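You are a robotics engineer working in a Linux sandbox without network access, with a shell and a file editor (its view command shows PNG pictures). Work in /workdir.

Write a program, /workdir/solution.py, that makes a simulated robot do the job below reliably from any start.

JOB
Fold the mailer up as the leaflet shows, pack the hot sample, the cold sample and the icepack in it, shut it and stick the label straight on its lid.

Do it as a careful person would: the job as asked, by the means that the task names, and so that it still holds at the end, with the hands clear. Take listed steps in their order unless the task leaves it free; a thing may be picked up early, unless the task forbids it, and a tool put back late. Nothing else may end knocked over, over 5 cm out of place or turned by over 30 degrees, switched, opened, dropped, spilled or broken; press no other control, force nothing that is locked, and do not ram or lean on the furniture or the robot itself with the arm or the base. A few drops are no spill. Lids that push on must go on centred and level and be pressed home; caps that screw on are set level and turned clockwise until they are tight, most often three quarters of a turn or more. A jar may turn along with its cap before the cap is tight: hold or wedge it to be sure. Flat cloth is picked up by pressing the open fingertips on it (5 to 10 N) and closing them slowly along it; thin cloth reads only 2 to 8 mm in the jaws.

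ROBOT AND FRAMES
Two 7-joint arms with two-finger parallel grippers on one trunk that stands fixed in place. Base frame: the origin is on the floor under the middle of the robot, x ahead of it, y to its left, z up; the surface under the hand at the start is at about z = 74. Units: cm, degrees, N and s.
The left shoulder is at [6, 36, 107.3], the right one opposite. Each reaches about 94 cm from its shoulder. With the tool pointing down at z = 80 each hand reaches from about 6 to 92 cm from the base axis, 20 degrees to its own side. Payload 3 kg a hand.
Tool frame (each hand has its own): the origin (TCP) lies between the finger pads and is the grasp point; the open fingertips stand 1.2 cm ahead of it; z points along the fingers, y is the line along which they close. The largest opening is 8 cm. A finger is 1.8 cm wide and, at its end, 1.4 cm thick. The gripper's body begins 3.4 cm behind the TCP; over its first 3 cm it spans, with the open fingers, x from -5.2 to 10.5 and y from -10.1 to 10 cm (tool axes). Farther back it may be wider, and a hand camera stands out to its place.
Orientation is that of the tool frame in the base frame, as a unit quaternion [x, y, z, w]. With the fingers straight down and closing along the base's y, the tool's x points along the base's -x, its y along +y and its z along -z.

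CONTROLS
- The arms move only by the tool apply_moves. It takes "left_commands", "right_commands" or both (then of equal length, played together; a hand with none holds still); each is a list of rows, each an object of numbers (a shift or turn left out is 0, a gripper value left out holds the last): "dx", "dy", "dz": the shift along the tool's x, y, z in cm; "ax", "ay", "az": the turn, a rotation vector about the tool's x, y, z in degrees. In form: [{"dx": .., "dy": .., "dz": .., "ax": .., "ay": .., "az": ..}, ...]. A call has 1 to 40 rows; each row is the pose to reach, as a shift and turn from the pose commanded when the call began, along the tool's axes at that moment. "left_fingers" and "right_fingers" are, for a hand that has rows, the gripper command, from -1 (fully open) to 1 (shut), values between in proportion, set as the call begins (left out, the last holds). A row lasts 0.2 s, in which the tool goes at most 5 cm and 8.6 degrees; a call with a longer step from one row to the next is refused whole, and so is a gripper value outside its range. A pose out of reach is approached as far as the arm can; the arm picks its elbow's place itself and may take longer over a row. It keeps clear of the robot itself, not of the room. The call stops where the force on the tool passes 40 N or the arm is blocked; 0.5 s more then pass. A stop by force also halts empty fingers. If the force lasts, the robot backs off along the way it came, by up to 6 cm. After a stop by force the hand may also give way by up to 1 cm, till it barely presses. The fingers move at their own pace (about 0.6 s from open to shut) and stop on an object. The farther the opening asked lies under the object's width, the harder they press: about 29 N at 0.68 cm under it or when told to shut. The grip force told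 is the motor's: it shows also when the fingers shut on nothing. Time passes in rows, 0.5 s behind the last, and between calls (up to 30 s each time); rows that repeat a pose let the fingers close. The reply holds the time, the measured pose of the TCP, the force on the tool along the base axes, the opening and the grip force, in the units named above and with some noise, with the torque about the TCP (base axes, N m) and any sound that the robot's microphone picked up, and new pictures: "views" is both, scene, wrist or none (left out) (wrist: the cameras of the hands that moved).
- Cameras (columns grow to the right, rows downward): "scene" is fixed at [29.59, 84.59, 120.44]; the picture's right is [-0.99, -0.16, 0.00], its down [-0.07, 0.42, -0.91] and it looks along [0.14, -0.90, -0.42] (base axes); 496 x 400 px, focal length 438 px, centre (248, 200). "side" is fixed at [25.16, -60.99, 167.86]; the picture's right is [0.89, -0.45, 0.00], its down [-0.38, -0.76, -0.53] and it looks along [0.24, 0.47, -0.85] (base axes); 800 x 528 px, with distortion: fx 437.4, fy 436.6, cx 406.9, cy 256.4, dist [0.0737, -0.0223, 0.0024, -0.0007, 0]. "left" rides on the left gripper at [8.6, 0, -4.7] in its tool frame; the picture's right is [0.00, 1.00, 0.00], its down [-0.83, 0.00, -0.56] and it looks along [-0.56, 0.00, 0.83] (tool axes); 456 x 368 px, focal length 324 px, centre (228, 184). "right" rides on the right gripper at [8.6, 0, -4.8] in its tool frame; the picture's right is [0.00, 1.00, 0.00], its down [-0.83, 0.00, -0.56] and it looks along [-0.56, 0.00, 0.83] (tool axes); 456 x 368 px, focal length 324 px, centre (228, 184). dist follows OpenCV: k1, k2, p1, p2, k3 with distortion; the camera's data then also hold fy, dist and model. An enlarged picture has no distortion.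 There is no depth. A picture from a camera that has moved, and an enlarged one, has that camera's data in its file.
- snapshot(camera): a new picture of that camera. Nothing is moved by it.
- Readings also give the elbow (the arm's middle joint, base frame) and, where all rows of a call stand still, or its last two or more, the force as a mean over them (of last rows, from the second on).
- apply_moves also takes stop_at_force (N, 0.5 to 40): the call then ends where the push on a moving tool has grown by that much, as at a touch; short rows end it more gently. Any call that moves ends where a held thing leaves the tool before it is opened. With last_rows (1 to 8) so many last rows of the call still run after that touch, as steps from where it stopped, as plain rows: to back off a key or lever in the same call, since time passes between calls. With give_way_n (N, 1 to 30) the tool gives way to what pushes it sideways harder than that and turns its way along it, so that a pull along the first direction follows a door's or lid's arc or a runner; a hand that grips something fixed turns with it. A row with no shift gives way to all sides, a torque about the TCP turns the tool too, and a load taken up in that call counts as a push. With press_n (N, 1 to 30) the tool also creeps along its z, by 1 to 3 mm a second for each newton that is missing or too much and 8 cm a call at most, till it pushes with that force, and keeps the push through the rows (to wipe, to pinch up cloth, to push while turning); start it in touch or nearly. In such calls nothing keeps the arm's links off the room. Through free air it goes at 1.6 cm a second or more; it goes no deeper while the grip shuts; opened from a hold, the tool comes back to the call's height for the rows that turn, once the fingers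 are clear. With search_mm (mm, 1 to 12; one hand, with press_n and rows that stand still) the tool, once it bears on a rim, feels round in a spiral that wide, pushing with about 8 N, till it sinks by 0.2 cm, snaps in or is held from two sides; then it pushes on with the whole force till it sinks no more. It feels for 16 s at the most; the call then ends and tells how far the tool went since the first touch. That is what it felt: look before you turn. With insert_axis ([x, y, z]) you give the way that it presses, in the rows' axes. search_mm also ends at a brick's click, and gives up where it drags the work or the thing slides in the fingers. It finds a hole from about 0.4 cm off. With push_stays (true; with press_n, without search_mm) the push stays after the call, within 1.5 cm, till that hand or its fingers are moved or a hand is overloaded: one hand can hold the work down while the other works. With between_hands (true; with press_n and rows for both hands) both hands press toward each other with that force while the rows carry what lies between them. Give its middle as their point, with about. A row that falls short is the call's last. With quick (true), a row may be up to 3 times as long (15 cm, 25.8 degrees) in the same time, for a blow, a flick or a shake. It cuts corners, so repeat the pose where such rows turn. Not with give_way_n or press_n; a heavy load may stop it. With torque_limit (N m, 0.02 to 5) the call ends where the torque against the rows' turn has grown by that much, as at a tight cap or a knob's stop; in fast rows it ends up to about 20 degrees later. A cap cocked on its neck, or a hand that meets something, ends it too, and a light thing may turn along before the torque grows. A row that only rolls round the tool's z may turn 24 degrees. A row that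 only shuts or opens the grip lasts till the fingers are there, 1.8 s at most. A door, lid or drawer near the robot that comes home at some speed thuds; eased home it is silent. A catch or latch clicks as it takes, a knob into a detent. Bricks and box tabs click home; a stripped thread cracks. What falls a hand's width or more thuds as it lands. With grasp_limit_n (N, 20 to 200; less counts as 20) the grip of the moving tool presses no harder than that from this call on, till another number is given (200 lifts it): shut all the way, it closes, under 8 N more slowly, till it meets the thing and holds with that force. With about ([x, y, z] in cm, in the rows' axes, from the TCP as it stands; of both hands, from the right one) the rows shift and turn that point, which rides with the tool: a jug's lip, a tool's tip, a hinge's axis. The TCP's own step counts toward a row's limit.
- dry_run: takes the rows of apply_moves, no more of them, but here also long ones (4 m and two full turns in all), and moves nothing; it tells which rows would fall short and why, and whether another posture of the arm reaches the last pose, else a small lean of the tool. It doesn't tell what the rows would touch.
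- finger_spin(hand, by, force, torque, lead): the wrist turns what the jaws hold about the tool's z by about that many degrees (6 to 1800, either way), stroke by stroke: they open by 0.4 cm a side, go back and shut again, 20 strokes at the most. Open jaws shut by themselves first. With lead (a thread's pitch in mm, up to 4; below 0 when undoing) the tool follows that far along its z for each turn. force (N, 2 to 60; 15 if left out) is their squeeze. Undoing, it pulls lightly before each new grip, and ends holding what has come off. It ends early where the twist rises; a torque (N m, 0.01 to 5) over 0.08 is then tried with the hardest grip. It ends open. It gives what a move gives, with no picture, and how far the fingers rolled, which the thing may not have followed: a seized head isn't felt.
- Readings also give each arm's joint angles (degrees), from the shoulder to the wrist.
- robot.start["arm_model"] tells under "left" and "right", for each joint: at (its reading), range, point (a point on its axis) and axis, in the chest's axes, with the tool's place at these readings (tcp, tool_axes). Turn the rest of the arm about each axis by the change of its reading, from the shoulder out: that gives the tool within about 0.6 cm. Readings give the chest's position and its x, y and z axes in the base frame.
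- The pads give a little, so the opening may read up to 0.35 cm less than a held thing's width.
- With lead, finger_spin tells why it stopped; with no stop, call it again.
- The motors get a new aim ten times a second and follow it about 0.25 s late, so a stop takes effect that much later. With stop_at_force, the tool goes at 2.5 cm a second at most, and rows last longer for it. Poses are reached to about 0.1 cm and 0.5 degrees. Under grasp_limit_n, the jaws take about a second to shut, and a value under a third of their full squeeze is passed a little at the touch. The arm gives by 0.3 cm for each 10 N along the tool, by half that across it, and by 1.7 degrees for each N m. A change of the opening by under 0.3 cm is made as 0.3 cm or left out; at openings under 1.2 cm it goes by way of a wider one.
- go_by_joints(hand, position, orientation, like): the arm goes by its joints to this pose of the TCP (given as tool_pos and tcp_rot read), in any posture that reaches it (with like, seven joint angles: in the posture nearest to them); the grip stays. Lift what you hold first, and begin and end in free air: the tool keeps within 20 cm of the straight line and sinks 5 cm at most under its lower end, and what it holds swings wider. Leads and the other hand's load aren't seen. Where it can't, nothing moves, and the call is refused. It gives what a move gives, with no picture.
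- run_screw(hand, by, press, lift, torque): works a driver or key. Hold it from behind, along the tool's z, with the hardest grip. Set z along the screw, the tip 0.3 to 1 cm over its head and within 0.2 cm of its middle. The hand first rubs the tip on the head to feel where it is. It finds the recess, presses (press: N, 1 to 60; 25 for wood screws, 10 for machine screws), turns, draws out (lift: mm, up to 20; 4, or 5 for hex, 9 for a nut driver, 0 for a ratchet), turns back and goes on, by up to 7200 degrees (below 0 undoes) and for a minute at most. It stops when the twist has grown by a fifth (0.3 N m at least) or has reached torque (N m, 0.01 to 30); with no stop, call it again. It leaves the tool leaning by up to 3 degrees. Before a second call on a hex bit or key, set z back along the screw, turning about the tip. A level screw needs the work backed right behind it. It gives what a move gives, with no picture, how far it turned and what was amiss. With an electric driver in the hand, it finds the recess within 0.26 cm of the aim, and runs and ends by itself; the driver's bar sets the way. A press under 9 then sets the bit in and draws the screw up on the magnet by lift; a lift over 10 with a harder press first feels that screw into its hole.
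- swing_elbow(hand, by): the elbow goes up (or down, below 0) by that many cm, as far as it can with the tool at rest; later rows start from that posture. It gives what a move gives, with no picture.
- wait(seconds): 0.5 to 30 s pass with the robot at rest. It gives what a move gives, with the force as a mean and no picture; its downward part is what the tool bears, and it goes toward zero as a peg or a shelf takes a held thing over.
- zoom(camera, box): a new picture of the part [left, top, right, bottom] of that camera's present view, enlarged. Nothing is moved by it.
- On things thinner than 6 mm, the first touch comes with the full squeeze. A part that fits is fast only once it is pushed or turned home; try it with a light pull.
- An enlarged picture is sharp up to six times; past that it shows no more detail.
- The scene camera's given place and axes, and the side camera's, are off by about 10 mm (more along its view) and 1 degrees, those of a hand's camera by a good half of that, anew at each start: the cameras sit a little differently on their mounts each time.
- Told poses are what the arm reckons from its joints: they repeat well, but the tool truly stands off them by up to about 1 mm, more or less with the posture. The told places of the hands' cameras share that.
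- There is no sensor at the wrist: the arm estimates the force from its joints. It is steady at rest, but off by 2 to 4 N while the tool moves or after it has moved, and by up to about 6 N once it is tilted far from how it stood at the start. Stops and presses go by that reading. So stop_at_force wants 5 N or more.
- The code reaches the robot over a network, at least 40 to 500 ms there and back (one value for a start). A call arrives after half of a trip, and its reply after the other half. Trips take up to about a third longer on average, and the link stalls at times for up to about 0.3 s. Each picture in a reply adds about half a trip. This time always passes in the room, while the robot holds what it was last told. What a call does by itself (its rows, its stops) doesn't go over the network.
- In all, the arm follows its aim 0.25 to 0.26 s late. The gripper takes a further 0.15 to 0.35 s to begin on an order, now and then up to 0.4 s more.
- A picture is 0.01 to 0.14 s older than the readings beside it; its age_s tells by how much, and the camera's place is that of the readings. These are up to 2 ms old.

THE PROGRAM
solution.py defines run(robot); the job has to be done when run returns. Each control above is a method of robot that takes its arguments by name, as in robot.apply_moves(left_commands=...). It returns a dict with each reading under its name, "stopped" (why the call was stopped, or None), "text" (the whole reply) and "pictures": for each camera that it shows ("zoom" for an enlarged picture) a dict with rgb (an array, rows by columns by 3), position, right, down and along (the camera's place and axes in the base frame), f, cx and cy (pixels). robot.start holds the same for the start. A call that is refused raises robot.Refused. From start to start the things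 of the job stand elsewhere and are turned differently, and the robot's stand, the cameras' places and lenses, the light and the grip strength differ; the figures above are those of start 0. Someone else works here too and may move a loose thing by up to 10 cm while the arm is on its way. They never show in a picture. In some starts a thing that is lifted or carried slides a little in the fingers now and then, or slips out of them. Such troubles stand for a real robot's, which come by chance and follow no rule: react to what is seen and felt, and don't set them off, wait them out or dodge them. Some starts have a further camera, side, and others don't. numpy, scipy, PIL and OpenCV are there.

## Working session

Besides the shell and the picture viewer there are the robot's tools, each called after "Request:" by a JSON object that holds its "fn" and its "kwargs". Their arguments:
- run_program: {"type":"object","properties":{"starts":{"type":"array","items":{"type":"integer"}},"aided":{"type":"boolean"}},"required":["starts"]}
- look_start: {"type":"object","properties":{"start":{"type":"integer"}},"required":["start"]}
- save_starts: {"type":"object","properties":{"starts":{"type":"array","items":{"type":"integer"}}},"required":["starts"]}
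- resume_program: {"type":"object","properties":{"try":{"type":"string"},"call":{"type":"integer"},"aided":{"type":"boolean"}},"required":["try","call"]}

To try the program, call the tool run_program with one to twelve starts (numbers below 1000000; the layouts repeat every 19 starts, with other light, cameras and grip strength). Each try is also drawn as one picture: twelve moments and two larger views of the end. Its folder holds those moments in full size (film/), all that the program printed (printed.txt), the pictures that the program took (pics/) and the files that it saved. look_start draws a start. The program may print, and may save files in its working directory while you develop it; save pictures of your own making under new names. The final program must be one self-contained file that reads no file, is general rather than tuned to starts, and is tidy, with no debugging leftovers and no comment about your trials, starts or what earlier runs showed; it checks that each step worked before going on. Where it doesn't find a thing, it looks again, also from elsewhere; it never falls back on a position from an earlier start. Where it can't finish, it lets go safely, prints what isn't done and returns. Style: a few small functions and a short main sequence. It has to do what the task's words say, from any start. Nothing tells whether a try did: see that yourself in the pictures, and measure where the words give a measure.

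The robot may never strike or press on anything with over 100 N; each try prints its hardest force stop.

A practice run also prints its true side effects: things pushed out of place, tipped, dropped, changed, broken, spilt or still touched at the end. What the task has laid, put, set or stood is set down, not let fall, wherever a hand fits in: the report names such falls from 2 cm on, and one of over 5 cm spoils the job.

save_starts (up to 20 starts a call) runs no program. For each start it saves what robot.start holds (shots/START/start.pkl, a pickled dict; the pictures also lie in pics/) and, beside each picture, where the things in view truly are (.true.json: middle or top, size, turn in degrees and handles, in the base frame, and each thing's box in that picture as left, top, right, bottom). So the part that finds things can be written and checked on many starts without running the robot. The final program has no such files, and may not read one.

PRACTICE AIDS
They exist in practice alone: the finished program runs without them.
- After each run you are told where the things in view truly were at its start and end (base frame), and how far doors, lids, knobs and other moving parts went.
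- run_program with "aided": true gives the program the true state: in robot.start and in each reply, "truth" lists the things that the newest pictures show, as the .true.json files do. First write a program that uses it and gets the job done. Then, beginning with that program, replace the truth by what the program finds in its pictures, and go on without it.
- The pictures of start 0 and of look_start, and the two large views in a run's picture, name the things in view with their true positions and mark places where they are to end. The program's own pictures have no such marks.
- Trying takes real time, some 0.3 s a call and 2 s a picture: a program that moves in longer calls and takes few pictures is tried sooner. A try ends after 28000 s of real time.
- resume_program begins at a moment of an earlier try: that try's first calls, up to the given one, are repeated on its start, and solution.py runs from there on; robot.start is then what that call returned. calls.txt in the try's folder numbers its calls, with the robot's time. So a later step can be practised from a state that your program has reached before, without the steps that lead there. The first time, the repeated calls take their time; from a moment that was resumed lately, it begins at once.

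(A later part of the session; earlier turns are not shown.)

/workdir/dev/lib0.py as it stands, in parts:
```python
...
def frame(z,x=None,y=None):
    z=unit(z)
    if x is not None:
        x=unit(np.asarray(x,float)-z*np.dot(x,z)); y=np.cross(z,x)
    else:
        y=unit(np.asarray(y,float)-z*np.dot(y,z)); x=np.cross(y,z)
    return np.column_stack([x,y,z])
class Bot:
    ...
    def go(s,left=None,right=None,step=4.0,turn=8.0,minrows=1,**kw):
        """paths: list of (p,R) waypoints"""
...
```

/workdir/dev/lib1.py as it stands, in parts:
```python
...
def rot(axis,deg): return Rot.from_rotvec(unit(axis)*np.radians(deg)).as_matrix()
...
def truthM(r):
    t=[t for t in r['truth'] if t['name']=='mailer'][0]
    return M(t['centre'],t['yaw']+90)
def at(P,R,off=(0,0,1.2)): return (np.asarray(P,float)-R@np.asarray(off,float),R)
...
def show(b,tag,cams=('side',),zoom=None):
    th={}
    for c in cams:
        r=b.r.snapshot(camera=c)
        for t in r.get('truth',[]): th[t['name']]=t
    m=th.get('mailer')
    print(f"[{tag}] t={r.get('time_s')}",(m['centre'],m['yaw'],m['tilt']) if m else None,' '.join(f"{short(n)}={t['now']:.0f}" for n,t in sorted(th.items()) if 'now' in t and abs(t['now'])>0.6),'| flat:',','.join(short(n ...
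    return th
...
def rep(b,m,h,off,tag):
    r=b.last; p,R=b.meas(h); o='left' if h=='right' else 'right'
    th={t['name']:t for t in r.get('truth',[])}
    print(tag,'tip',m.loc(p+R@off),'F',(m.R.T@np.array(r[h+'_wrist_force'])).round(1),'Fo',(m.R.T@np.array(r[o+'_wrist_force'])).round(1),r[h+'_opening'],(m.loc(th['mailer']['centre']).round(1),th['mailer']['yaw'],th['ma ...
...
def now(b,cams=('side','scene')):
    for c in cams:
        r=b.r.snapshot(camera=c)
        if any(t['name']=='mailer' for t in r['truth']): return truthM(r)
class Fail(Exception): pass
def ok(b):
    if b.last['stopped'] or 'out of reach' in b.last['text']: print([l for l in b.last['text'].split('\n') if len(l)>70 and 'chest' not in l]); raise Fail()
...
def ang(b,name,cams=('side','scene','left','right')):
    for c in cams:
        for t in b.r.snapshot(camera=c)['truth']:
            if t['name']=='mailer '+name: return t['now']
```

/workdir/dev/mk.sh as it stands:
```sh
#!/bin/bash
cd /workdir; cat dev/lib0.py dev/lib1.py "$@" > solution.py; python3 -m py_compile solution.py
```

Request:
{"fn": "resume_program", "kwargs": {"try": "030_start16", "call": 64, "aided": true}}

```text
start 16: the program ran to its end; ended at 262 s after 25 calls; force stops 1, the hardest at 42 N; side effects: sample box front is still touched; sample box lid is still touched; picture: runs/031_start16/film.png
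truly, at the start (base frame, cm): mailer middle [38.5, -7.3, 74.1], turned -88.0 degrees; hot sample middle [56.5, 29.9, 75.2], turned 12.0 degrees; mailer inside top [38.9, -7.3, 74.3], turned -88.0 degrees; cold sample middle [54.6, 37.1, 75.2], turned 15.0 degrees; icepack middle [52.7, 44.4, 75.2], turned 18.0 degrees; label middle [46.2, -41.2, 81.5], turned -115.0 degrees; sample box leaflet middle [80.9, -15.8, 87.3], turned -105.0 degrees; sample tray middle [54.6, 37.1, 74.4], turned 15.0 degrees; mailer tuck flap middle [65.0, -6.6, 74.1], turned to -0.0 degrees (shut 90.0, open 0.0); mailer right lid wing middle [56.8, -18.4, 74.1], turned to 0.0 degrees (shut 90.0, open 0.0); mailer lid middle [56.4, -6.8, 74.1], turned to -0.0 degrees (shut 90.0, open 0.0); mailer right back ear middle [47.8, -19.7, 74.1], turned to 0.0 degrees (shut 90.0, open 0.0); mailer left inner wall middle [38.0, 13.1, 74.1], turned to 0.0 degrees (shut 90.0, open 0.0); mailer back wall middle [47.6, -7.1, 74.1], turned to -0.0 degrees (shut 90.0, open 0.0); mailer left wall top middle [38.1, 9.7, 74.1], turned to 0.0 degrees (shut 90.0, open 0.0); mailer left back ear middle [47.1, 5.5, 74.1], turned to 0.0 degrees (shut 90.0, open 0.0)
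truly, at the end (base frame, cm): mailer middle [44.0, -7.3, 74.1], turned -88.0 degrees; hot sample middle [56.5, 29.9, 75.2], turned 12.0 degrees; mailer inside top [44.4, -7.3, 74.3], turned -88.0 degrees; cold sample middle [54.6, 37.1, 75.2], turned 15.0 degrees; icepack middle [52.7, 44.4, 75.2], turned 18.0 degrees; label middle [46.2, -41.2, 81.5], turned -115.0 degrees; mailer front wall middle [40.6, -7.5, 76.0], turned to 143.7 degrees (shut 90.0, open 0.0); mailer lid middle [61.9, -6.6, 74.1], turned to -0.0 degrees (shut 90.0, open 0.0); mailer tuck flap middle [70.4, -6.3, 74.2], turned to 0.2 degrees (shut 90.0, open 0.0); mailer left lid wing middle [61.5, 4.9, 74.2], turned to 0.3 degrees (shut 90.0, open 0.0); mailer left front ear middle [39.5, 5.0, 76.6], turned to -18.5 degrees (shut 90.0, open 0.0); mailer back wall middle [53.0, -7.0, 74.1], turned to -0.0 degrees (shut 90.0, open 0.0); mailer left outer wall middle [43.4, 6.2, 74.2], turned to 0.2 degrees (shut 90.0, open 0.0); mailer left back ear middle [52.4, 5.6, 74.2], turned to 0.2 degrees (shut 90.0, open 0.0); mailer left wall top middle [43.3, 9.6, 74.2], turned to 0.0 degrees (shut 90.0, open 0.0); mailer right lid wing middle [62.4, -18.2, 74.2], turned to 0.2 degrees (shut 90.0, open 0.0)
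truly, parts that move: mailer tuck flap turns from 90 (shut) to 0 (open) degrees: -0 at the start, -0 to 0.4 on the way, 0.2 at the end; mailer right lid wing turns from 90 (shut) to 0 (open) degrees: 0 at the start, 0 to 0.3 on the way, 0.2 at the end; mailer lid turns from 90 (shut) to 0 (open) degrees: -0 at the start, -0 to -0 on the way, -0 at the end; mailer right back ear turns from 90 (shut) to 0 (open) degrees: 0 at the start, 0 to 0.3 on the way, 0.3 at the end; mailer left inner wall turns from 90 (shut) to 0 (open) degrees: 0 at the start, 0 to 0.1 on the way, 0.1 at the end; mailer back wall turns from 90 (shut) to 0 (open) degrees: -0 at the start, -0.1 to 0.3 on the way, -0 at the end; mailer left wall top turns from 90 (shut) to 0 (open) degrees: 0 at the start, 0 to 0.1 on the way, 0 at the end; mailer left back ear turns from 90 (shut) to 0 (open) degrees: 0 at the start, 0 to 0.2 on the way, 0.2 at the end
rest 67.4 [42.6 -7.2 74. ] 2.0
  at 127.0
rest after 60 s 70.1 [42.8 -7.2 74. ] 2.0
hold tip [19.91  3.44  0.54] F [-3.7 -0.6  8.6] Fo [ 0.3 -0.   3.1] 8.0 (array([0. , 0. , 0.2]), -88.0, 0) F=70.1 Lwing=0.3 Rwing=0.3 
at 150 tip [-2.41  3.45  2.87] F [-9.4  4.5 15.2] Fo [1.6 1.  5.8] 0.0 (array([0.2, 0.1, 0.1]), -88.0, 0) F=140.3 Lfe=-5.8 Lwing=0.3 Rwing=0.3 tuck=0.3 
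  at 141.0
rest 79.6
at 165 tip [-1.95  3.29  2.47] F [-10.3   4.3  29. ] Fo [2.8 0.4 4.8] 0.0 (array([ 0.4, -0.1,  0.1]), -88.0, 0) F=144.7 Lfe=-14.2 Lwing=0.3 tuck=0.4 
  at 145.3
rest 83.7
STOPPED stopped in row 29 (left hand): the force on the tool passed its limit at 42 N (the readings are from after the stop); the commanded pose is now the measured one
at 178 tip [-1.79  3.37  2.6 ] F [2.2 1.7 8.5] Fo [-0.5 -0.2  0.8] 0.24 (array([ 1.2, -0.1,  0.2]), -88.0, 0) F=144.2 Lfe=-19.1 Lwing=0.3 
['stopped in row 29 (left hand): the force on the tool passed its limit at 42 N (the readings are from after the stop); the commanded pose is now the measured one']
ABORT
```

```bash
cd /workdir; cat > dev/e32.py <<'EOF'
def sc(a): a=np.radians(a); return np.sin(a),np.cos(a)
def main(b):
    robot=b.r; m=truthM(robot.start); XE=23.0; h='left'
    b.go(left=[(np.array([35,30,100.]),b.cmd['left'][1])])
    Rd=frame(-Z,x=-m.u); push=m.o[0]-(XE+9.2)
    b.go(right=[at(m.p(31,0,8),Rd),at(m.p(31,0,0.8),Rd)],right_fingers=-1); ok(b)
    b.go(right=[at(m.p(31,0,0.12),Rd)]*2,step=0.2); ok(b)
    b.go(right=[at(m.p(29.3+0.87-push,0,0.12),Rd)],step=1); ok(b)
    b.go(right=[at(m.p(31-push,0,5),Rd)])
    m=now(b); print('now',m.o,m.ang)
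    V=5
    R0=frame(-Z,x=m.v); sy=np.sign(R0[:,1]@-m.u); DL=1.6
    def T(l): return rot(m.v,-l)@R0
    def pad(u,z,l): return at(m.p(u,V,z),T(l),(0,4*sy,1.2-DL))
    P=lambda t:(rep(b,m,h,(0,0,0),t),ok(b))
    RH=rot(m.u,20)@frame(-Z,x=-m.v)
    hold=lambda z:at(m.p(26.5,-5,z),RH,(0.875,0,1.2))
    b.go(right=[hold(5),hold(0.9)],right_fingers=1); ok(b)
    b.go(right=[hold(-0.15)]*2,step=0.2); ok(b); rep(b,m,'right',(0.875,0,1.2),'hold')
    b.go(left=[(m.p(-8,V,12),R0),pad(-13.3,3,17)]); ok(b)
    b.go(left=[pad(-12.7,0,17)],step=1); ok(b)
    b.go(left=[pad(-12.1,0,17),pad(-11.9,0.6,22),pad(-11.7,1.6,31),pad(-11.4,3.4,44)],step=0.3,turn=3,views='wrist'); P('lift')
    p,R=b.cmd[h]
    b.go(left=[(p,R)]*5,left_fingers=1,views='wrist'); P('closed')
    if b.last['left_opening']<0.1: raise Fail()
    def pose(th,d,u0=-5.9,dz=0):
        s,c=sc(th); return (m.p(u0-d*c,V,0.14+d*s+dz),T(90-th))
    U0=-5.9+1.5
    b.go(left=[pose(t,5.2,U0,dz) for t,dz in ((55,1.5),(65,1),(75,.7),(90,.7),(100,.7),(110,.7))],views='wrist'); P('110')
    b.go(left=[pose(t,5.2,U0,.5) for t in (100,90,80,70,60)]); P('60')
    b.go(left=[pose(60,5.2,U0,.5)]*3,left_fingers=0); b.go(left=[pose(60,11,U0,.5)])
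    show(b,'rest',('side','left')); m=now(b); print('now',m.o,m.ang)
    def push(th,d=4.6):
        s,c=sc(th); return at(m.p(-5.9-d*c-0.14*s,V,0.14+d*s-0.14*c),T(np.clip(110-th,0,35)),(0,-1.4*sy,1.2))
    p,R=push(45)
    b.go(left=[(p+8*Z-4*m.u,R),(p-3*m.u,R),(p,R)],left_fingers=1); ok(b)
    b.go(left=[push(t) for t in np.arange(50,131,5)],views='wrist'); P('130')
    b.go(left=[push(t) for t in (135,140,143,146,149,151,151,151)],views='wrist'); P('151')
    b.go(left=[push(t) for t in np.arange(145,60,-6)])
    p,R=b.cmd[h]; b.go(left=[(p+6*Z,R)],left_fingers=-0.3)
    show(b,'rest',('side','left')); m=now(b); th=ang(b,'front wall'); D=5.3
    b.go(left=[pose(th,10),pose(th,D)],step=2); ok(b)
    b.go(left=[pose(th,D)]*5,left_fingers=1,views='wrist'); P('regrasp')
    def swing(be,tf,tilt):
        s0,c0=sc(tilt); s1,c1=sc(be+tilt); s2,c2=sc(be+tilt+tf)
        return (m.p(12.2-6.3*c0-11.8*c1-D*c2,V,0.14+6.3*s0+11.8*s1+D*s2),T(90-be-tilt-tf))
    def sw(be): return swing(be,max(th-be*0.6,12),min(3,be*0.2))
    for rng in ((0,30),(30,60),(60,90),(90,120),(120,130)):
        b.go(left=[sw(t) for t in np.arange(rng[0]+5,rng[1]+1,5)],views='wrist'); P(f'B {rng[1]}'); show(b,'')
    b.go(left=[sw(t) for t in np.arange(125,69,-5)]); P('back')
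    b.go(right=[hold(3),at(m.p(26.5,-25,20),RH)]); show(b,'free')
    def down(a): 
        s1,c1=sc(a); tf=max(th-a*0.6,12); s2,c2=sc(a+tf)
        return (m.p(5.9-11.8*c1-D*c2,V,0.14+0.2+11.8*s1+D*s2),T(90-a-tf))
    b.go(left=[down(t) for t in np.arange(70,-1,-5)],views='wrist'); P('down')
    b.go(left=[b.cmd[h]]*3,left_fingers=0); b.go(left=[pose(th,12)]); show(b,'end',('side','scene','left'))
EOF
dev/mk.sh dev/e32.py
```

```text
(no output)
```

Request:
{"fn": "run_program", "kwargs": {"starts": [16], "aided": true}}

```text
start 16: the program ran to its end; ended at 67 s after 39 calls; force stops 1, the hardest at 52 N; side effects: sample box front is still touched; sample box flap is still touched; picture: runs/032_start16/film.png
truly, at the start (base frame, cm): mailer middle [38.5, -7.3, 74.1], turned -88.0 degrees; hot sample middle [56.5, 29.9, 75.2], turned 12.0 degrees; mailer inside top [38.9, -7.3, 74.3], turned -88.0 degrees; cold sample middle [54.6, 37.1, 75.2], turned 15.0 degrees; icepack middle [52.7, 44.4, 75.2], turned 18.0 degrees; label middle [46.2, -41.2, 81.5], turned -115.0 degrees; sample box leaflet middle [80.9, -15.8, 87.3], turned -105.0 degrees; sample tray middle [54.6, 37.1, 74.4], turned 15.0 degrees; mailer tuck flap middle [65.0, -6.6, 74.1], turned to -0.0 degrees (shut 90.0, open 0.0); mailer right lid wing middle [56.8, -18.4, 74.1], turned to 0.0 degrees (shut 90.0, open 0.0); mailer lid middle [56.4, -6.8, 74.1], turned to -0.0 degrees (shut 90.0, open 0.0); mailer right back ear middle [47.8, -19.7, 74.1], turned to 0.0 degrees (shut 90.0, open 0.0); mailer left inner wall middle [38.0, 13.1, 74.1], turned to 0.0 degrees (shut 90.0, open 0.0); mailer back wall middle [47.6, -7.1, 74.1], turned to -0.0 degrees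 (shut 90.0, open 0.0); mailer left wall top middle [38.1, 9.7, 74.1], turned to 0.0 degrees (shut 90.0, open 0.0); mailer left back ear middle [47.1, 5.5, 74.1], turned to 0.0 degrees (shut 90.0, open 0.0)
truly, at the end (base frame, cm): mailer middle [42.8, -7.4, 79.6], turned -89.0 degrees; hot sample middle [56.5, 29.9, 75.2], turned 12.0 degrees; mailer inside top [42.7, -7.4, 79.2], turned -89.0 degrees; cold sample middle [54.6, 37.1, 75.2], turned 15.0 degrees; icepack middle [52.7, 44.4, 75.2], turned 18.0 degrees; label middle [46.2, -41.2, 81.5], turned -115.0 degrees; mailer tuck flap middle [60.3, -7.2, 74.1], turned to 0.0 degrees (shut 90.0, open 0.0); mailer front wall middle [48.5, -7.3, 86.4], turned to 23.7 degrees (shut 90.0, open 0.0); mailer left front ear middle [48.2, 5.3, 86.4], turned to -1.1 degrees (shut 90.0, open 0.0); mailer lid middle [51.7, -7.3, 74.1], turned to 4.2 degrees (shut 90.0, open 0.0); mailer right lid wing middle [52.0, -18.8, 74.2], turned to 0.2 degrees (shut 90.0, open 0.0); mailer left outer wall middle [42.6, 6.1, 79.6], turned to -0.0 degrees (shut 90.0, open 0.0); mailer left lid wing middle [51.6, 4.3, 74.2], turned to 0.2 degrees (shut 90.0, open 0.0); mailer back wall middle [42.9, -7.4, 74.4], turned to 117.5 degrees (shut 90.0, open 0.0); mailer left wall top middle [42.6, 9.6, 79.6], turned to 0.0 degrees (shut 90.0, open 0.0); mailer left back ear middle [42.5, 5.2, 74.4], turned to 0.0 degrees (shut 90.0, open 0.0)
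truly, parts that move: mailer tuck flap turns from 90 (shut) to 0 (open) degrees: -0 at the start, -0.1 to 3 on the way, 0 at the end; mailer right lid wing turns from 90 (shut) to 0 (open) degrees: 0 at the start, 0 to 0.2 on the way, 0.2 at the end; mailer lid turns from 90 (shut) to 0 (open) degrees: -0 at the start, -0 to 10.9 on the way, 4.2 at the end; mailer right back ear turns from 90 (shut) to 0 (open) degrees: 0 at the start, 0 to 0 on the way, 0 at the end; mailer left inner wall turns from 90 (shut) to 0 (open) degrees: 0 at the start, 0 to 0 on the way, -0 at the end; mailer back wall turns from 90 (shut) to 0 (open) degrees: -0 at the start, -0 to 117.8 on the way, 117.5 at the end; mailer left wall top turns from 90 (shut) to 0 (open) degrees: 0 at the start, 0 to 0 on the way, 0 at the end; mailer left back ear turns from 90 (shut) to 0 (open) degrees: 0 at the start, 0 to 0 on the way, 0 at the end
 -1.2  1.6] Fo [-1.3  0.4 10.6] 0.28 (array([0.4, 0.1, 2.3]), -88.0, 13) B=7.0 F=30.3 Low=-0.3 lid=4.7 tuck=1.1 
110 tip [-3.13  5.06  5.76] F [-9.4  2.   1.4] Fo [ 4.2 -0.6  6.5] 0.28 (array([1.3, 0.2, 1.4]), -89.0, 11) B=9.2 F=101.0 Low=-0.3 lid=1.4 
60 tip [-6.74  4.84  5.29] F [ 7.1 -1.4  1.6] Fo [-3.4  0.7  8.7] 0.28 (array([ 1. , -0. ,  1.6]), -88.0, 6) B=2.0 F=52.9 Low=-0.3 lid=2.4 tuck=1.8 
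[rest] t=None ([33.0, -7.6, 74.2], -88.0, 0) F=50 | flat: B,Lfe,Lwing,Low,Lwt,lid,Rbe,Rwing,tuck
now [33.  -7.6 74. ] 2.0
130 tip [-4.53  5.    5.08] F [-3.2 -0.3  3.7] Fo [-1.6  1.2  8.2] 0.0 (array([0.1, 0.2, 0.1]), -89.0, 0) F=126.0 
151 tip [-3.57  4.98  4.18] F [-6.7  2.5 13.3] Fo [-1.4  0.8  8. ] 0.0 (array([0.1, 0.2, 0.1]), -89.0, 0) F=141.4 Lfe=-8.6 
[rest] t=None ([33.1, -7.4, 74.2], -89.0, 0) F=75 Lfe=-1 | flat: B,Lwing,Low,Lwt,lid,Rbe,Rwing,tuck
regrasp tip [-7.35  5.03  5.31] F [0.7 0.3 1.7] Fo [-1.8  0.8  8.5] 0.28 (array([0. , 0. , 0.2]), -89.0, 0) F=74.9 Lfe=-1.1 
B 30 tip [-4.34  5.1  12.24] F [-8.9  5.3  1.1] Fo [1.4 0.4 8.6] 0.28 (array([0.8, 0.1, 4.6]), -89.0, 23) B=9.2 F=70.0 Lfe=-1.1 lid=10.9 Rfe=-1.1 tuck=3.0 
[] t=None ([33.9, -7.3, 78.6], -89.0, 23) B=9 F=70 Lfe=-1 lid=11 Rfe=-1 tuck=3 | flat: Lwing,Low,Lwt,Rwing
B 60 tip [ 1.32  4.99 16.31] F [-6.1  4.1  4.1] Fo [ 2.9 -0.6  8.8] 0.28 (array([ 3. , -0.1,  6.2]), -89.0, 58) B=48.6 F=48.0 Lfe=-1.1 lid=9.2 Rfe=-1.1 
[] t=None ([36.2, -7.4, 80.1], -89.0, 58) B=49 F=48 Lfe=-1 lid=9 Rfe=-1 | flat: Lwing,Low,Lwt,Rwing,tuck
B 90 tip [ 8.53  4.95 17.27] F [-4.7  0.3  5.9] Fo [ 2.3 -0.6  9. ] 0.28 (array([ 6.1, -0.1,  6.6]), -89.0, 90) B=85.5 F=26.0 Lfe=-1.1 lid=4.9 Rfe=-1.1 
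[] t=None ([39.3, -7.4, 80.5], -89.0, 91) B=86 F=26 Lfe=-1 lid=4 Rfe=-1 | flat: Lwing,Low,Lwt,Rwing,tuck
B 120 tip [16.    4.93 14.31] F [-2.   2.4  1.7] Fo [ 1.6 -0.6  9. ] 0.28 (array([ 9.1, -0.2,  5.6]), -89.0, 121) B=117.8 F=15.1 Lfe=-1.1 lid=3.5 
[] t=None ([42.2, -7.4, 79.6], -89.0, 121) B=118 F=15 Lfe=-1 lid=4 | flat: Lbe,Lwing,Low,Lwt,Rwing,tuck
STOPPED stopped in row 2 (left hand): the force on the tool passed its limit at 52 N (the readings are from after the stop); the commanded pose is now the measured one
B 130 tip [17.22  4.84 13.71] F [-2.3  0.5  2.6] Fo [0.8 0.1 0.1] 0.28 (array([ 9.7, -0.2,  5.6]), -89.0, 122) B=117.3 F=23.9 Lfe=-1.1 lid=4.3 
['stopped in row 2 (left hand): the force on the tool passed its limit at 52 N (the readings are from after the stop); the commanded pose is now the measured one']
ABORT
```

```bash
cd /workdir; cat runs/032_start16/printed.txt | cut -c1-230 | head -20
```

```text
now [32.1 -7.6 74. ] 2.0
hold tip [26.52 -5.04  0.3 ] F [-4.7 -0.4 12.9] Fo [ 2.3 -0.2  0. ] 0.0 (array([0. , 0. , 0.2]), -88.0, 0)  
lift tip [-8.28  4.96  5.91] F [ 1.2 -0.   1.7] Fo [ 0.6  0.4 10.3] 8.0 (array([0.4, 0.1, 2. ]), -88.0, 8) B=2.5 F=0.5 lid=2.8 tuck=2.4 
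closed tip [-7.92  4.96  5.94] F [ 7.8 -1.2  1.6] Fo [-1.3  0.4 10.6] 0.28 (array([0.4, 0.1, 2.3]), -88.0, 13) B=7.0 F=30.3 Low=-0.3 lid=4.7 tuck=1.1 
110 tip [-3.13  5.06  5.76] F [-9.4  2.   1.4] Fo [ 4.2 -0.6  6.5] 0.28 (array([1.3, 0.2, 1.4]), -89.0, 11) B=9.2 F=101.0 Low=-0.3 lid=1.4 
60 tip [-6.74  4.84  5.29] F [ 7.1 -1.4  1.6] Fo [-3.4  0.7  8.7] 0.28 (array([ 1. , -0. ,  1.6]), -88.0, 6) B=2.0 F=52.9 Low=-0.3 lid=2.4 tuck=1.8 
[rest] t=None ([33.0, -7.6, 74.2], -88.0, 0) F=50 | flat: B,Lfe,Lwing,Low,Lwt,lid,Rbe,Rwing,tuck
now [33.  -7.6 74. ] 2.0
130 tip [-4.53  5.    5.08] F [-3.2 -0.3  3.7] Fo [-1.6  1.2  8.2] 0.0 (array([0.1, 0.2, 0.1]), -89.0, 0) F=126.0 
151 tip [-3.57  4.98  4.18] F [-6.7  2.5 13.3] Fo [-1.4  0.8  8. ] 0.0 (array([0.1, 0.2, 0.1]), -89.0, 0) F=141.4 Lfe=-8.6 
[rest] t=None ([33.1, -7.4, 74.2], -89.0, 0) F=75 Lfe=-1 | flat: B,Lwing,Low,Lwt,lid,Rbe,Rwing,tuck
regrasp tip [-7.35  5.03  5.31] F [0.7 0.3 1.7] Fo [-1.8  0.8  8.5] 0.28 (array([0. , 0. , 0.2]), -89.0, 0) F=74.9 Lfe=-1.1 
B 30 tip [-4.34  5.1  12.24] F [-8.9  5.3  1.1] Fo [1.4 0.4 8.6] 0.28 (array([0.8, 0.1, 4.6]), -89.0, 23) B=9.2 F=70.0 Lfe=-1.1 lid=10.9 Rfe=-1.1 tuck=3.0 
[] t=None ([33.9, -7.3, 78.6], -89.0, 23) B=9 F=70 Lfe=-1 lid=11 Rfe=-1 tuck=3 | flat: Lwing,Low,Lwt,Rwing
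B 60 tip [ 1.32  4.99 16.31] F [-6.1  4.1  4.1] Fo [ 2.9 -0.6  8.8] 0.28 (array([ 3. , -0.1,  6.2]), -89.0, 58) B=48.6 F=48.0 Lfe=-1.1 lid=9.2 Rfe=-1.1 
[] t=None ([36.2, -7.4, 80.1], -89.0, 58) B=49 F=48 Lfe=-1 lid=9 Rfe=-1 | flat: Lwing,Low,Lwt,Rwing,tuck
B 90 tip [ 8.53  4.95 17.27] F [-4.7  0.3  5.9] Fo [ 2.3 -0.6  9. ] 0.28 (array([ 6.1, -0.1,  6.6]), -89.0, 90) B=85.5 F=26.0 Lfe=-1.1 lid=4.9 Rfe=-1.1 
[] t=None ([39.3, -7.4, 80.5], -89.0, 91) B=86 F=26 Lfe=-1 lid=4 Rfe=-1 | flat: Lwing,Low,Lwt,Rwing,tuck
B 120 tip [16.    4.93 14.31] F [-2.   2.4  1.7] Fo [ 1.6 -0.6  9. ] 0.28 (array([ 9.1, -0.2,  5.6]), -89.0, 121) B=117.8 F=15.1 Lfe=-1.1 lid=3.5 
[] t=None ([42.2, -7.4, 79.6], -89.0, 121) B=118 F=15 Lfe=-1 lid=4 | flat: Lbe,Lwing,Low,Lwt,Rwing,tuck
```

```bash
cd /workdir; ls; ls dev; ls runs | tail -5; cat dev/lib0.py; cat dev/lib1.py; cat dev/e32.py; cat dev/mk.sh
```

```text
__pycache__
dev
dump.py
pics
runs
shots
solution.py
start0
e18.py
e19.py
e24.py
e25.py
e26.py
e27.py
e30.py
e31.py
e32.py
kin.py
lib0.py
lib1.py
mk.sh
mont.py
ortho.py
028_start16
029_start16
030_start16
031_start16
032_start16
import numpy as np
from scipy.spatial.transform import Rotation as Rot, Slerp
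np.set_printoptions(precision=2,suppress=True,linewidth=200)
def unit(v):
    v=np.asarray(v,float); return v/np.linalg.norm(v)
def frame(z,x=None,y=None):
    z=unit(z)
    if x is not None:
        x=unit(np.asarray(x,float)-z*np.dot(x,z)); y=np.cross(z,x)
    else:
        y=unit(np.asarray(y,float)-z*np.dot(y,z)); x=np.cross(y,z)
    return np.column_stack([x,y,z])
class Bot:
    def __init__(s,robot):
        s.r=robot; s.last=robot.start
        s.cmd={h:s.meas(h) for h in('left','right')}
    def meas(s,h):
        return np.array(s.last[h+'_tool_pos'],float),Rot.from_quat(s.last[h+'_tcp_rot']).as_matrix()
    def go(s,left=None,right=None,step=4.0,turn=8.0,minrows=1,**kw):
        """paths: list of (p,R) waypoints"""
        paths={h:p for h,p in(('left',left),('right',right)) if p is not None}
        n=max(len(p) for p in paths.values())
        for h in paths: paths[h]=[s.cmd[h]]+list(paths[h])+[paths[h][-1]]*(n-len(paths[h]))
        rows={h:[] for h in paths}
        for i in range(n):
            k=minrows
            for h,P in paths.items():
                k=max(k,int(np.ceil(np.linalg.norm(np.subtract(P[i+1][0],P[i][0]))/step)),int(np.ceil(np.degrees(Rot.from_matrix(P[i][1].T@P[i+1][1]).magnitude())/turn)))
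            for h,P in paths.items():
                rv=Rot.from_matrix(P[i][1].T@P[i+1][1]).as_rotvec()
                for j in range(1,k+1):
                    t=j/k
                    rows[h].append((np.array(P[i][0])*(1-t)+np.array(P[i+1][0])*t,P[i][1]@Rot.from_rotvec(rv*t).as_matrix()))
        N=len(next(iter(rows.values())))
        views=kw.pop('views',None)
        for a in range(0,N,40):
            args=dict(kw)
            if views and a+40>=N: args['views']=views
            for h in rows:
                p0,R0=s.cmd[h]; L=[]
                for p,R in rows[h][a:a+40]:
                    d=R0.T@(p-p0); w=np.degrees(Rot.from_matrix(R0.T@R).as_rotvec())
                    L.append(dict(zip(('dx','dy','dz','ax','ay','az'),map(float,[*d,*w]))))
                args[h+'_commands']=L
            s.last=s.r.apply_moves(**args)
            for h in rows: s.cmd[h]=rows[h][a:a+40][-1]
            if s.last['stopped']:
                print('STOPPED',s.last['stopped'])
                for h in rows: s.cmd[h]=s.meas(h)
                break
        for h in rows:
            e=np.linalg.norm(s.meas(h)[0]-s.cmd[h][0])
            if e>1.6:
                print('off',h,round(e,2),s.meas(h)[0],s.cmd[h][0],s.last[h+'_joint angles'],[l for l in s.last['text'].split('\n') if len(l)>70])
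                s.cmd[h]=s.meas(h)
        return s.last
Z=np.array([0,0,1.])
def rot(axis,deg): return Rot.from_rotvec(unit(axis)*np.radians(deg)).as_matrix()
class M:
    def __init__(s,c,ang,z=74.0):
        s.o=np.array([c[0],c[1],z]); s.R=rot(Z,ang); s.u=s.R[:,0]; s.v=s.R[:,1]; s.ang=ang
    def p(s,u,v,z): return s.o+s.R@np.array([u,v,z],float)
    def loc(s,P): return s.R.T@(np.asarray(P)-s.o)
def truthM(r):
    t=[t for t in r['truth'] if t['name']=='mailer'][0]
    return M(t['centre'],t['yaw']+90)
def at(P,R,off=(0,0,1.2)): return (np.asarray(P,float)-R@np.asarray(off,float),R)
SH={'mailer front wall':'F','mailer back wall':'B','mailer lid':'lid','mailer tuck flap':'tuck'}
def short(n):
    if n in SH: return SH[n]
    w=n.split()[1:]
    return w[0][0].upper()+{'front ear':'fe','back ear':'be','outer wall':'ow','wall top':'wt','inner wall':'iw','lid wing':'wing'}[' '.join(w[1:])]
def show(b,tag,cams=('side',),zoom=None):
    th={}
    for c in cams:
        r=b.r.snapshot(camera=c)
        for t in r.get('truth',[]): th[t['name']]=t
    m=th.get('mailer')
    print(f"[{tag}] t={r.get('time_s')}",(m['centre'],m['yaw'],m['tilt']) if m else None,' '.join(f"{short(n)}={t['now']:.0f}" for n,t in sorted(th.items()) if 'now' in t and abs(t['now'])>0.6),'| flat:',','.join(short(n) for n,t in sorted(th.items()) if 'now' in t and abs(t['now'])<=0.6))
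    return th
def forces(b,tag=''):
    r=b.last
    print('  ',tag,'L',np.array(r['left_tool_pos']),r['left_wrist_force'],'R',np.array(r['right_tool_pos']),r['right_wrist_force'],r['left_opening'],r['right_opening'], [k for k in r if 'sound' in k or 'heard' in k], [l for l in r['text'].split('\n') if 'click' in l or 'sound' in l or 'heard' in l])
def rep(b,m,h,off,tag):
    r=b.last; p,R=b.meas(h); o='left' if h=='right' else 'right'
    th={t['name']:t for t in r.get('truth',[])}
    print(tag,'tip',m.loc(p+R@off),'F',(m.R.T@np.array(r[h+'_wrist_force'])).round(1),'Fo',(m.R.T@np.array(r[o+'_wrist_force'])).round(1),r[h+'_opening'],(m.loc(th['mailer']['centre']).round(1),th['mailer']['yaw'],th['mailer']['tilt']) if 'mailer' in th else '',' '.join(f"{short(n)}={t['now']:.1f}" for n,t in sorted(th.items()) if 'now' in t and abs(t['now'])>0.25),[l for l in r['text'].split('\n') if 'click' in l or 'sound' in l or 'heard' in l] or '')
def rows_for(b,h,poses):
    p0,R0=b.cmd[h]; L=[]
    for p,R in poses:
        d=R0.T@(np.asarray(p)-p0); w=np.degrees(Rot.from_matrix(R0.T@R).as_rotvec())
        L.append(dict(zip(('dx','dy','dz','ax','ay','az'),map(float,[*d,*w]))))
    return L
def ori(h,yaw,lean,leandir):
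    """yaw: camera azimuth turned outward from 'toward the robot'; lean of the body toward azimuth leandir (deg, mirrored for the right)"""
    s=1 if h=='left' else -1
    R=rot(Z,-s*yaw)@frame(-Z,x=[-1,0,0])
    d=np.array([np.cos(np.radians(leandir)),s*np.sin(np.radians(leandir)),0])
    return rot(np.cross(Z,d),lean)@R
def now(b,cams=('side','scene')):
    for c in cams:
        r=b.r.snapshot(camera=c)
        if any(t['name']=='mailer' for t in r['truth']): return truthM(r)
class Fail(Exception): pass
def ok(b):
    if b.last['stopped'] or 'out of reach' in b.last['text']: print([l for l in b.last['text'].split('\n') if len(l)>70 and 'chest' not in l]); raise Fail()
def run(robot):
    try: main(Bot(robot))
    except Fail: print('ABORT')
def ang(b,name,cams=('side','scene','left','right')):
    for c in cams:
        for t in b.r.snapshot(camera=c)['truth']:
            if t['name']=='mailer '+name: return t['now']
def sc(a): a=np.radians(a); return np.sin(a),np.cos(a)
def main(b):
    robot=b.r; m=truthM(robot.start); XE=23.0; h='left'
    b.go(left=[(np.array([35,30,100.]),b.cmd['left'][1])])
    Rd=frame(-Z,x=-m.u); push=m.o[0]-(XE+9.2)
    b.go(right=[at(m.p(31,0,8),Rd),at(m.p(31,0,0.8),Rd)],right_fingers=-1); ok(b)
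    b.go(right=[at(m.p(31,0,0.12),Rd)]*2,step=0.2); ok(b)
    b.go(right=[at(m.p(29.3+0.87-push,0,0.12),Rd)],step=1); ok(b)
    b.go(right=[at(m.p(31-push,0,5),Rd)])
    m=now(b); print('now',m.o,m.ang)
    V=5
    R0=frame(-Z,x=m.v); sy=np.sign(R0[:,1]@-m.u); DL=1.6
    def T(l): return rot(m.v,-l)@R0
    def pad(u,z,l): return at(m.p(u,V,z),T(l),(0,4*sy,1.2-DL))
    P=lambda t:(rep(b,m,h,(0,0,0),t),ok(b))
    RH=rot(m.u,20)@frame(-Z,x=-m.v)
    hold=lambda z:at(m.p(26.5,-5,z),RH,(0.875,0,1.2))
    b.go(right=[hold(5),hold(0.9)],right_fingers=1); ok(b)
    b.go(right=[hold(-0.15)]*2,step=0.2); ok(b); rep(b,m,'right',(0.875,0,1.2),'hold')
    b.go(left=[(m.p(-8,V,12),R0),pad(-13.3,3,17)]); ok(b)
    b.go(left=[pad(-12.7,0,17)],step=1); ok(b)
    b.go(left=[pad(-12.1,0,17),pad(-11.9,0.6,22),pad(-11.7,1.6,31),pad(-11.4,3.4,44)],step=0.3,turn=3,views='wrist'); P('lift')
    p,R=b.cmd[h]
    b.go(left=[(p,R)]*5,left_fingers=1,views='wrist'); P('closed')
    if b.last['left_opening']<0.1: raise Fail()
    def pose(th,d,u0=-5.9,dz=0):
        s,c=sc(th); return (m.p(u0-d*c,V,0.14+d*s+dz),T(90-th))
    U0=-5.9+1.5
    b.go(left=[pose(t,5.2,U0,dz) for t,dz in ((55,1.5),(65,1),(75,.7),(90,.7),(100,.7),(110,.7))],views='wrist'); P('110')
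    b.go(left=[pose(t,5.2,U0,.5) for t in (100,90,80,70,60)]); P('60')
    b.go(left=[pose(60,5.2,U0,.5)]*3,left_fingers=0); b.go(left=[pose(60,11,U0,.5)])
    show(b,'rest',('side','left')); m=now(b); print('now',m.o,m.ang)
    def push(th,d=4.6):
        s,c=sc(th); return at(m.p(-5.9-d*c-0.14*s,V,0.14+d*s-0.14*c),T(np.clip(110-th,0,35)),(0,-1.4*sy,1.2))
    p,R=push(45)
    b.go(left=[(p+8*Z-4*m.u,R),(p-3*m.u,R),(p,R)],left_fingers=1); ok(b)
    b.go(left=[push(t) for t in np.arange(50,131,5)],views='wrist'); P('130')
    b.go(left=[push(t) for t in (135,140,143,146,149,151,151,151)],views='wrist'); P('151')
    b.go(left=[push(t) for t in np.arange(145,60,-6)])
    p,R=b.cmd[h]; b.go(left=[(p+6*Z,R)],left_fingers=-0.3)
    show(b,'rest',('side','left')); m=now(b); th=ang(b,'front wall'); D=5.3
    b.go(left=[pose(th,10),pose(th,D)],step=2); ok(b)
    b.go(left=[pose(th,D)]*5,left_fingers=1,views='wrist'); P('regrasp')
    def swing(be,tf,tilt):
        s0,c0=sc(tilt); s1,c1=sc(be+tilt); s2,c2=sc(be+tilt+tf)
        return (m.p(12.2-6.3*c0-11.8*c1-D*c2,V,0.14+6.3*s0+11.8*s1+D*s2),T(90-be-tilt-tf))
    def sw(be): return swing(be,max(th-be*0.6,12),min(3,be*0.2))
    for rng in ((0,30),(30,60),(60,90),(90,120),(120,130)):
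        b.go(left=[sw(t) for t in np.arange(rng[0]+5,rng[1]+1,5)],views='wrist'); P(f'B {rng[1]}'); show(b,'')
    b.go(left=[sw(t) for t in np.arange(125,69,-5)]); P('back')
    b.go(right=[hold(3),at(m.p(26.5,-25,20),RH)]); show(b,'free')
    def down(a): 
        s1,c1=sc(a); tf=max(th-a*0.6,12); s2,c2=sc(a+tf)
        return (m.p(5.9-11.8*c1-D*c2,V,0.14+0.2+11.8*s1+D*s2),T(90-a-tf))
    b.go(left=[down(t) for t in np.arange(70,-1,-5)],views='wrist'); P('down')
    b.go(left=[b.cmd[h]]*3,left_fingers=0); b.go(left=[pose(th,12)]); show(b,'end',('side','scene','left'))
#!/bin/bash
cd /workdir; cat dev/lib0.py dev/lib1.py "$@" > solution.py; python3 -m py_compile solution.py
```

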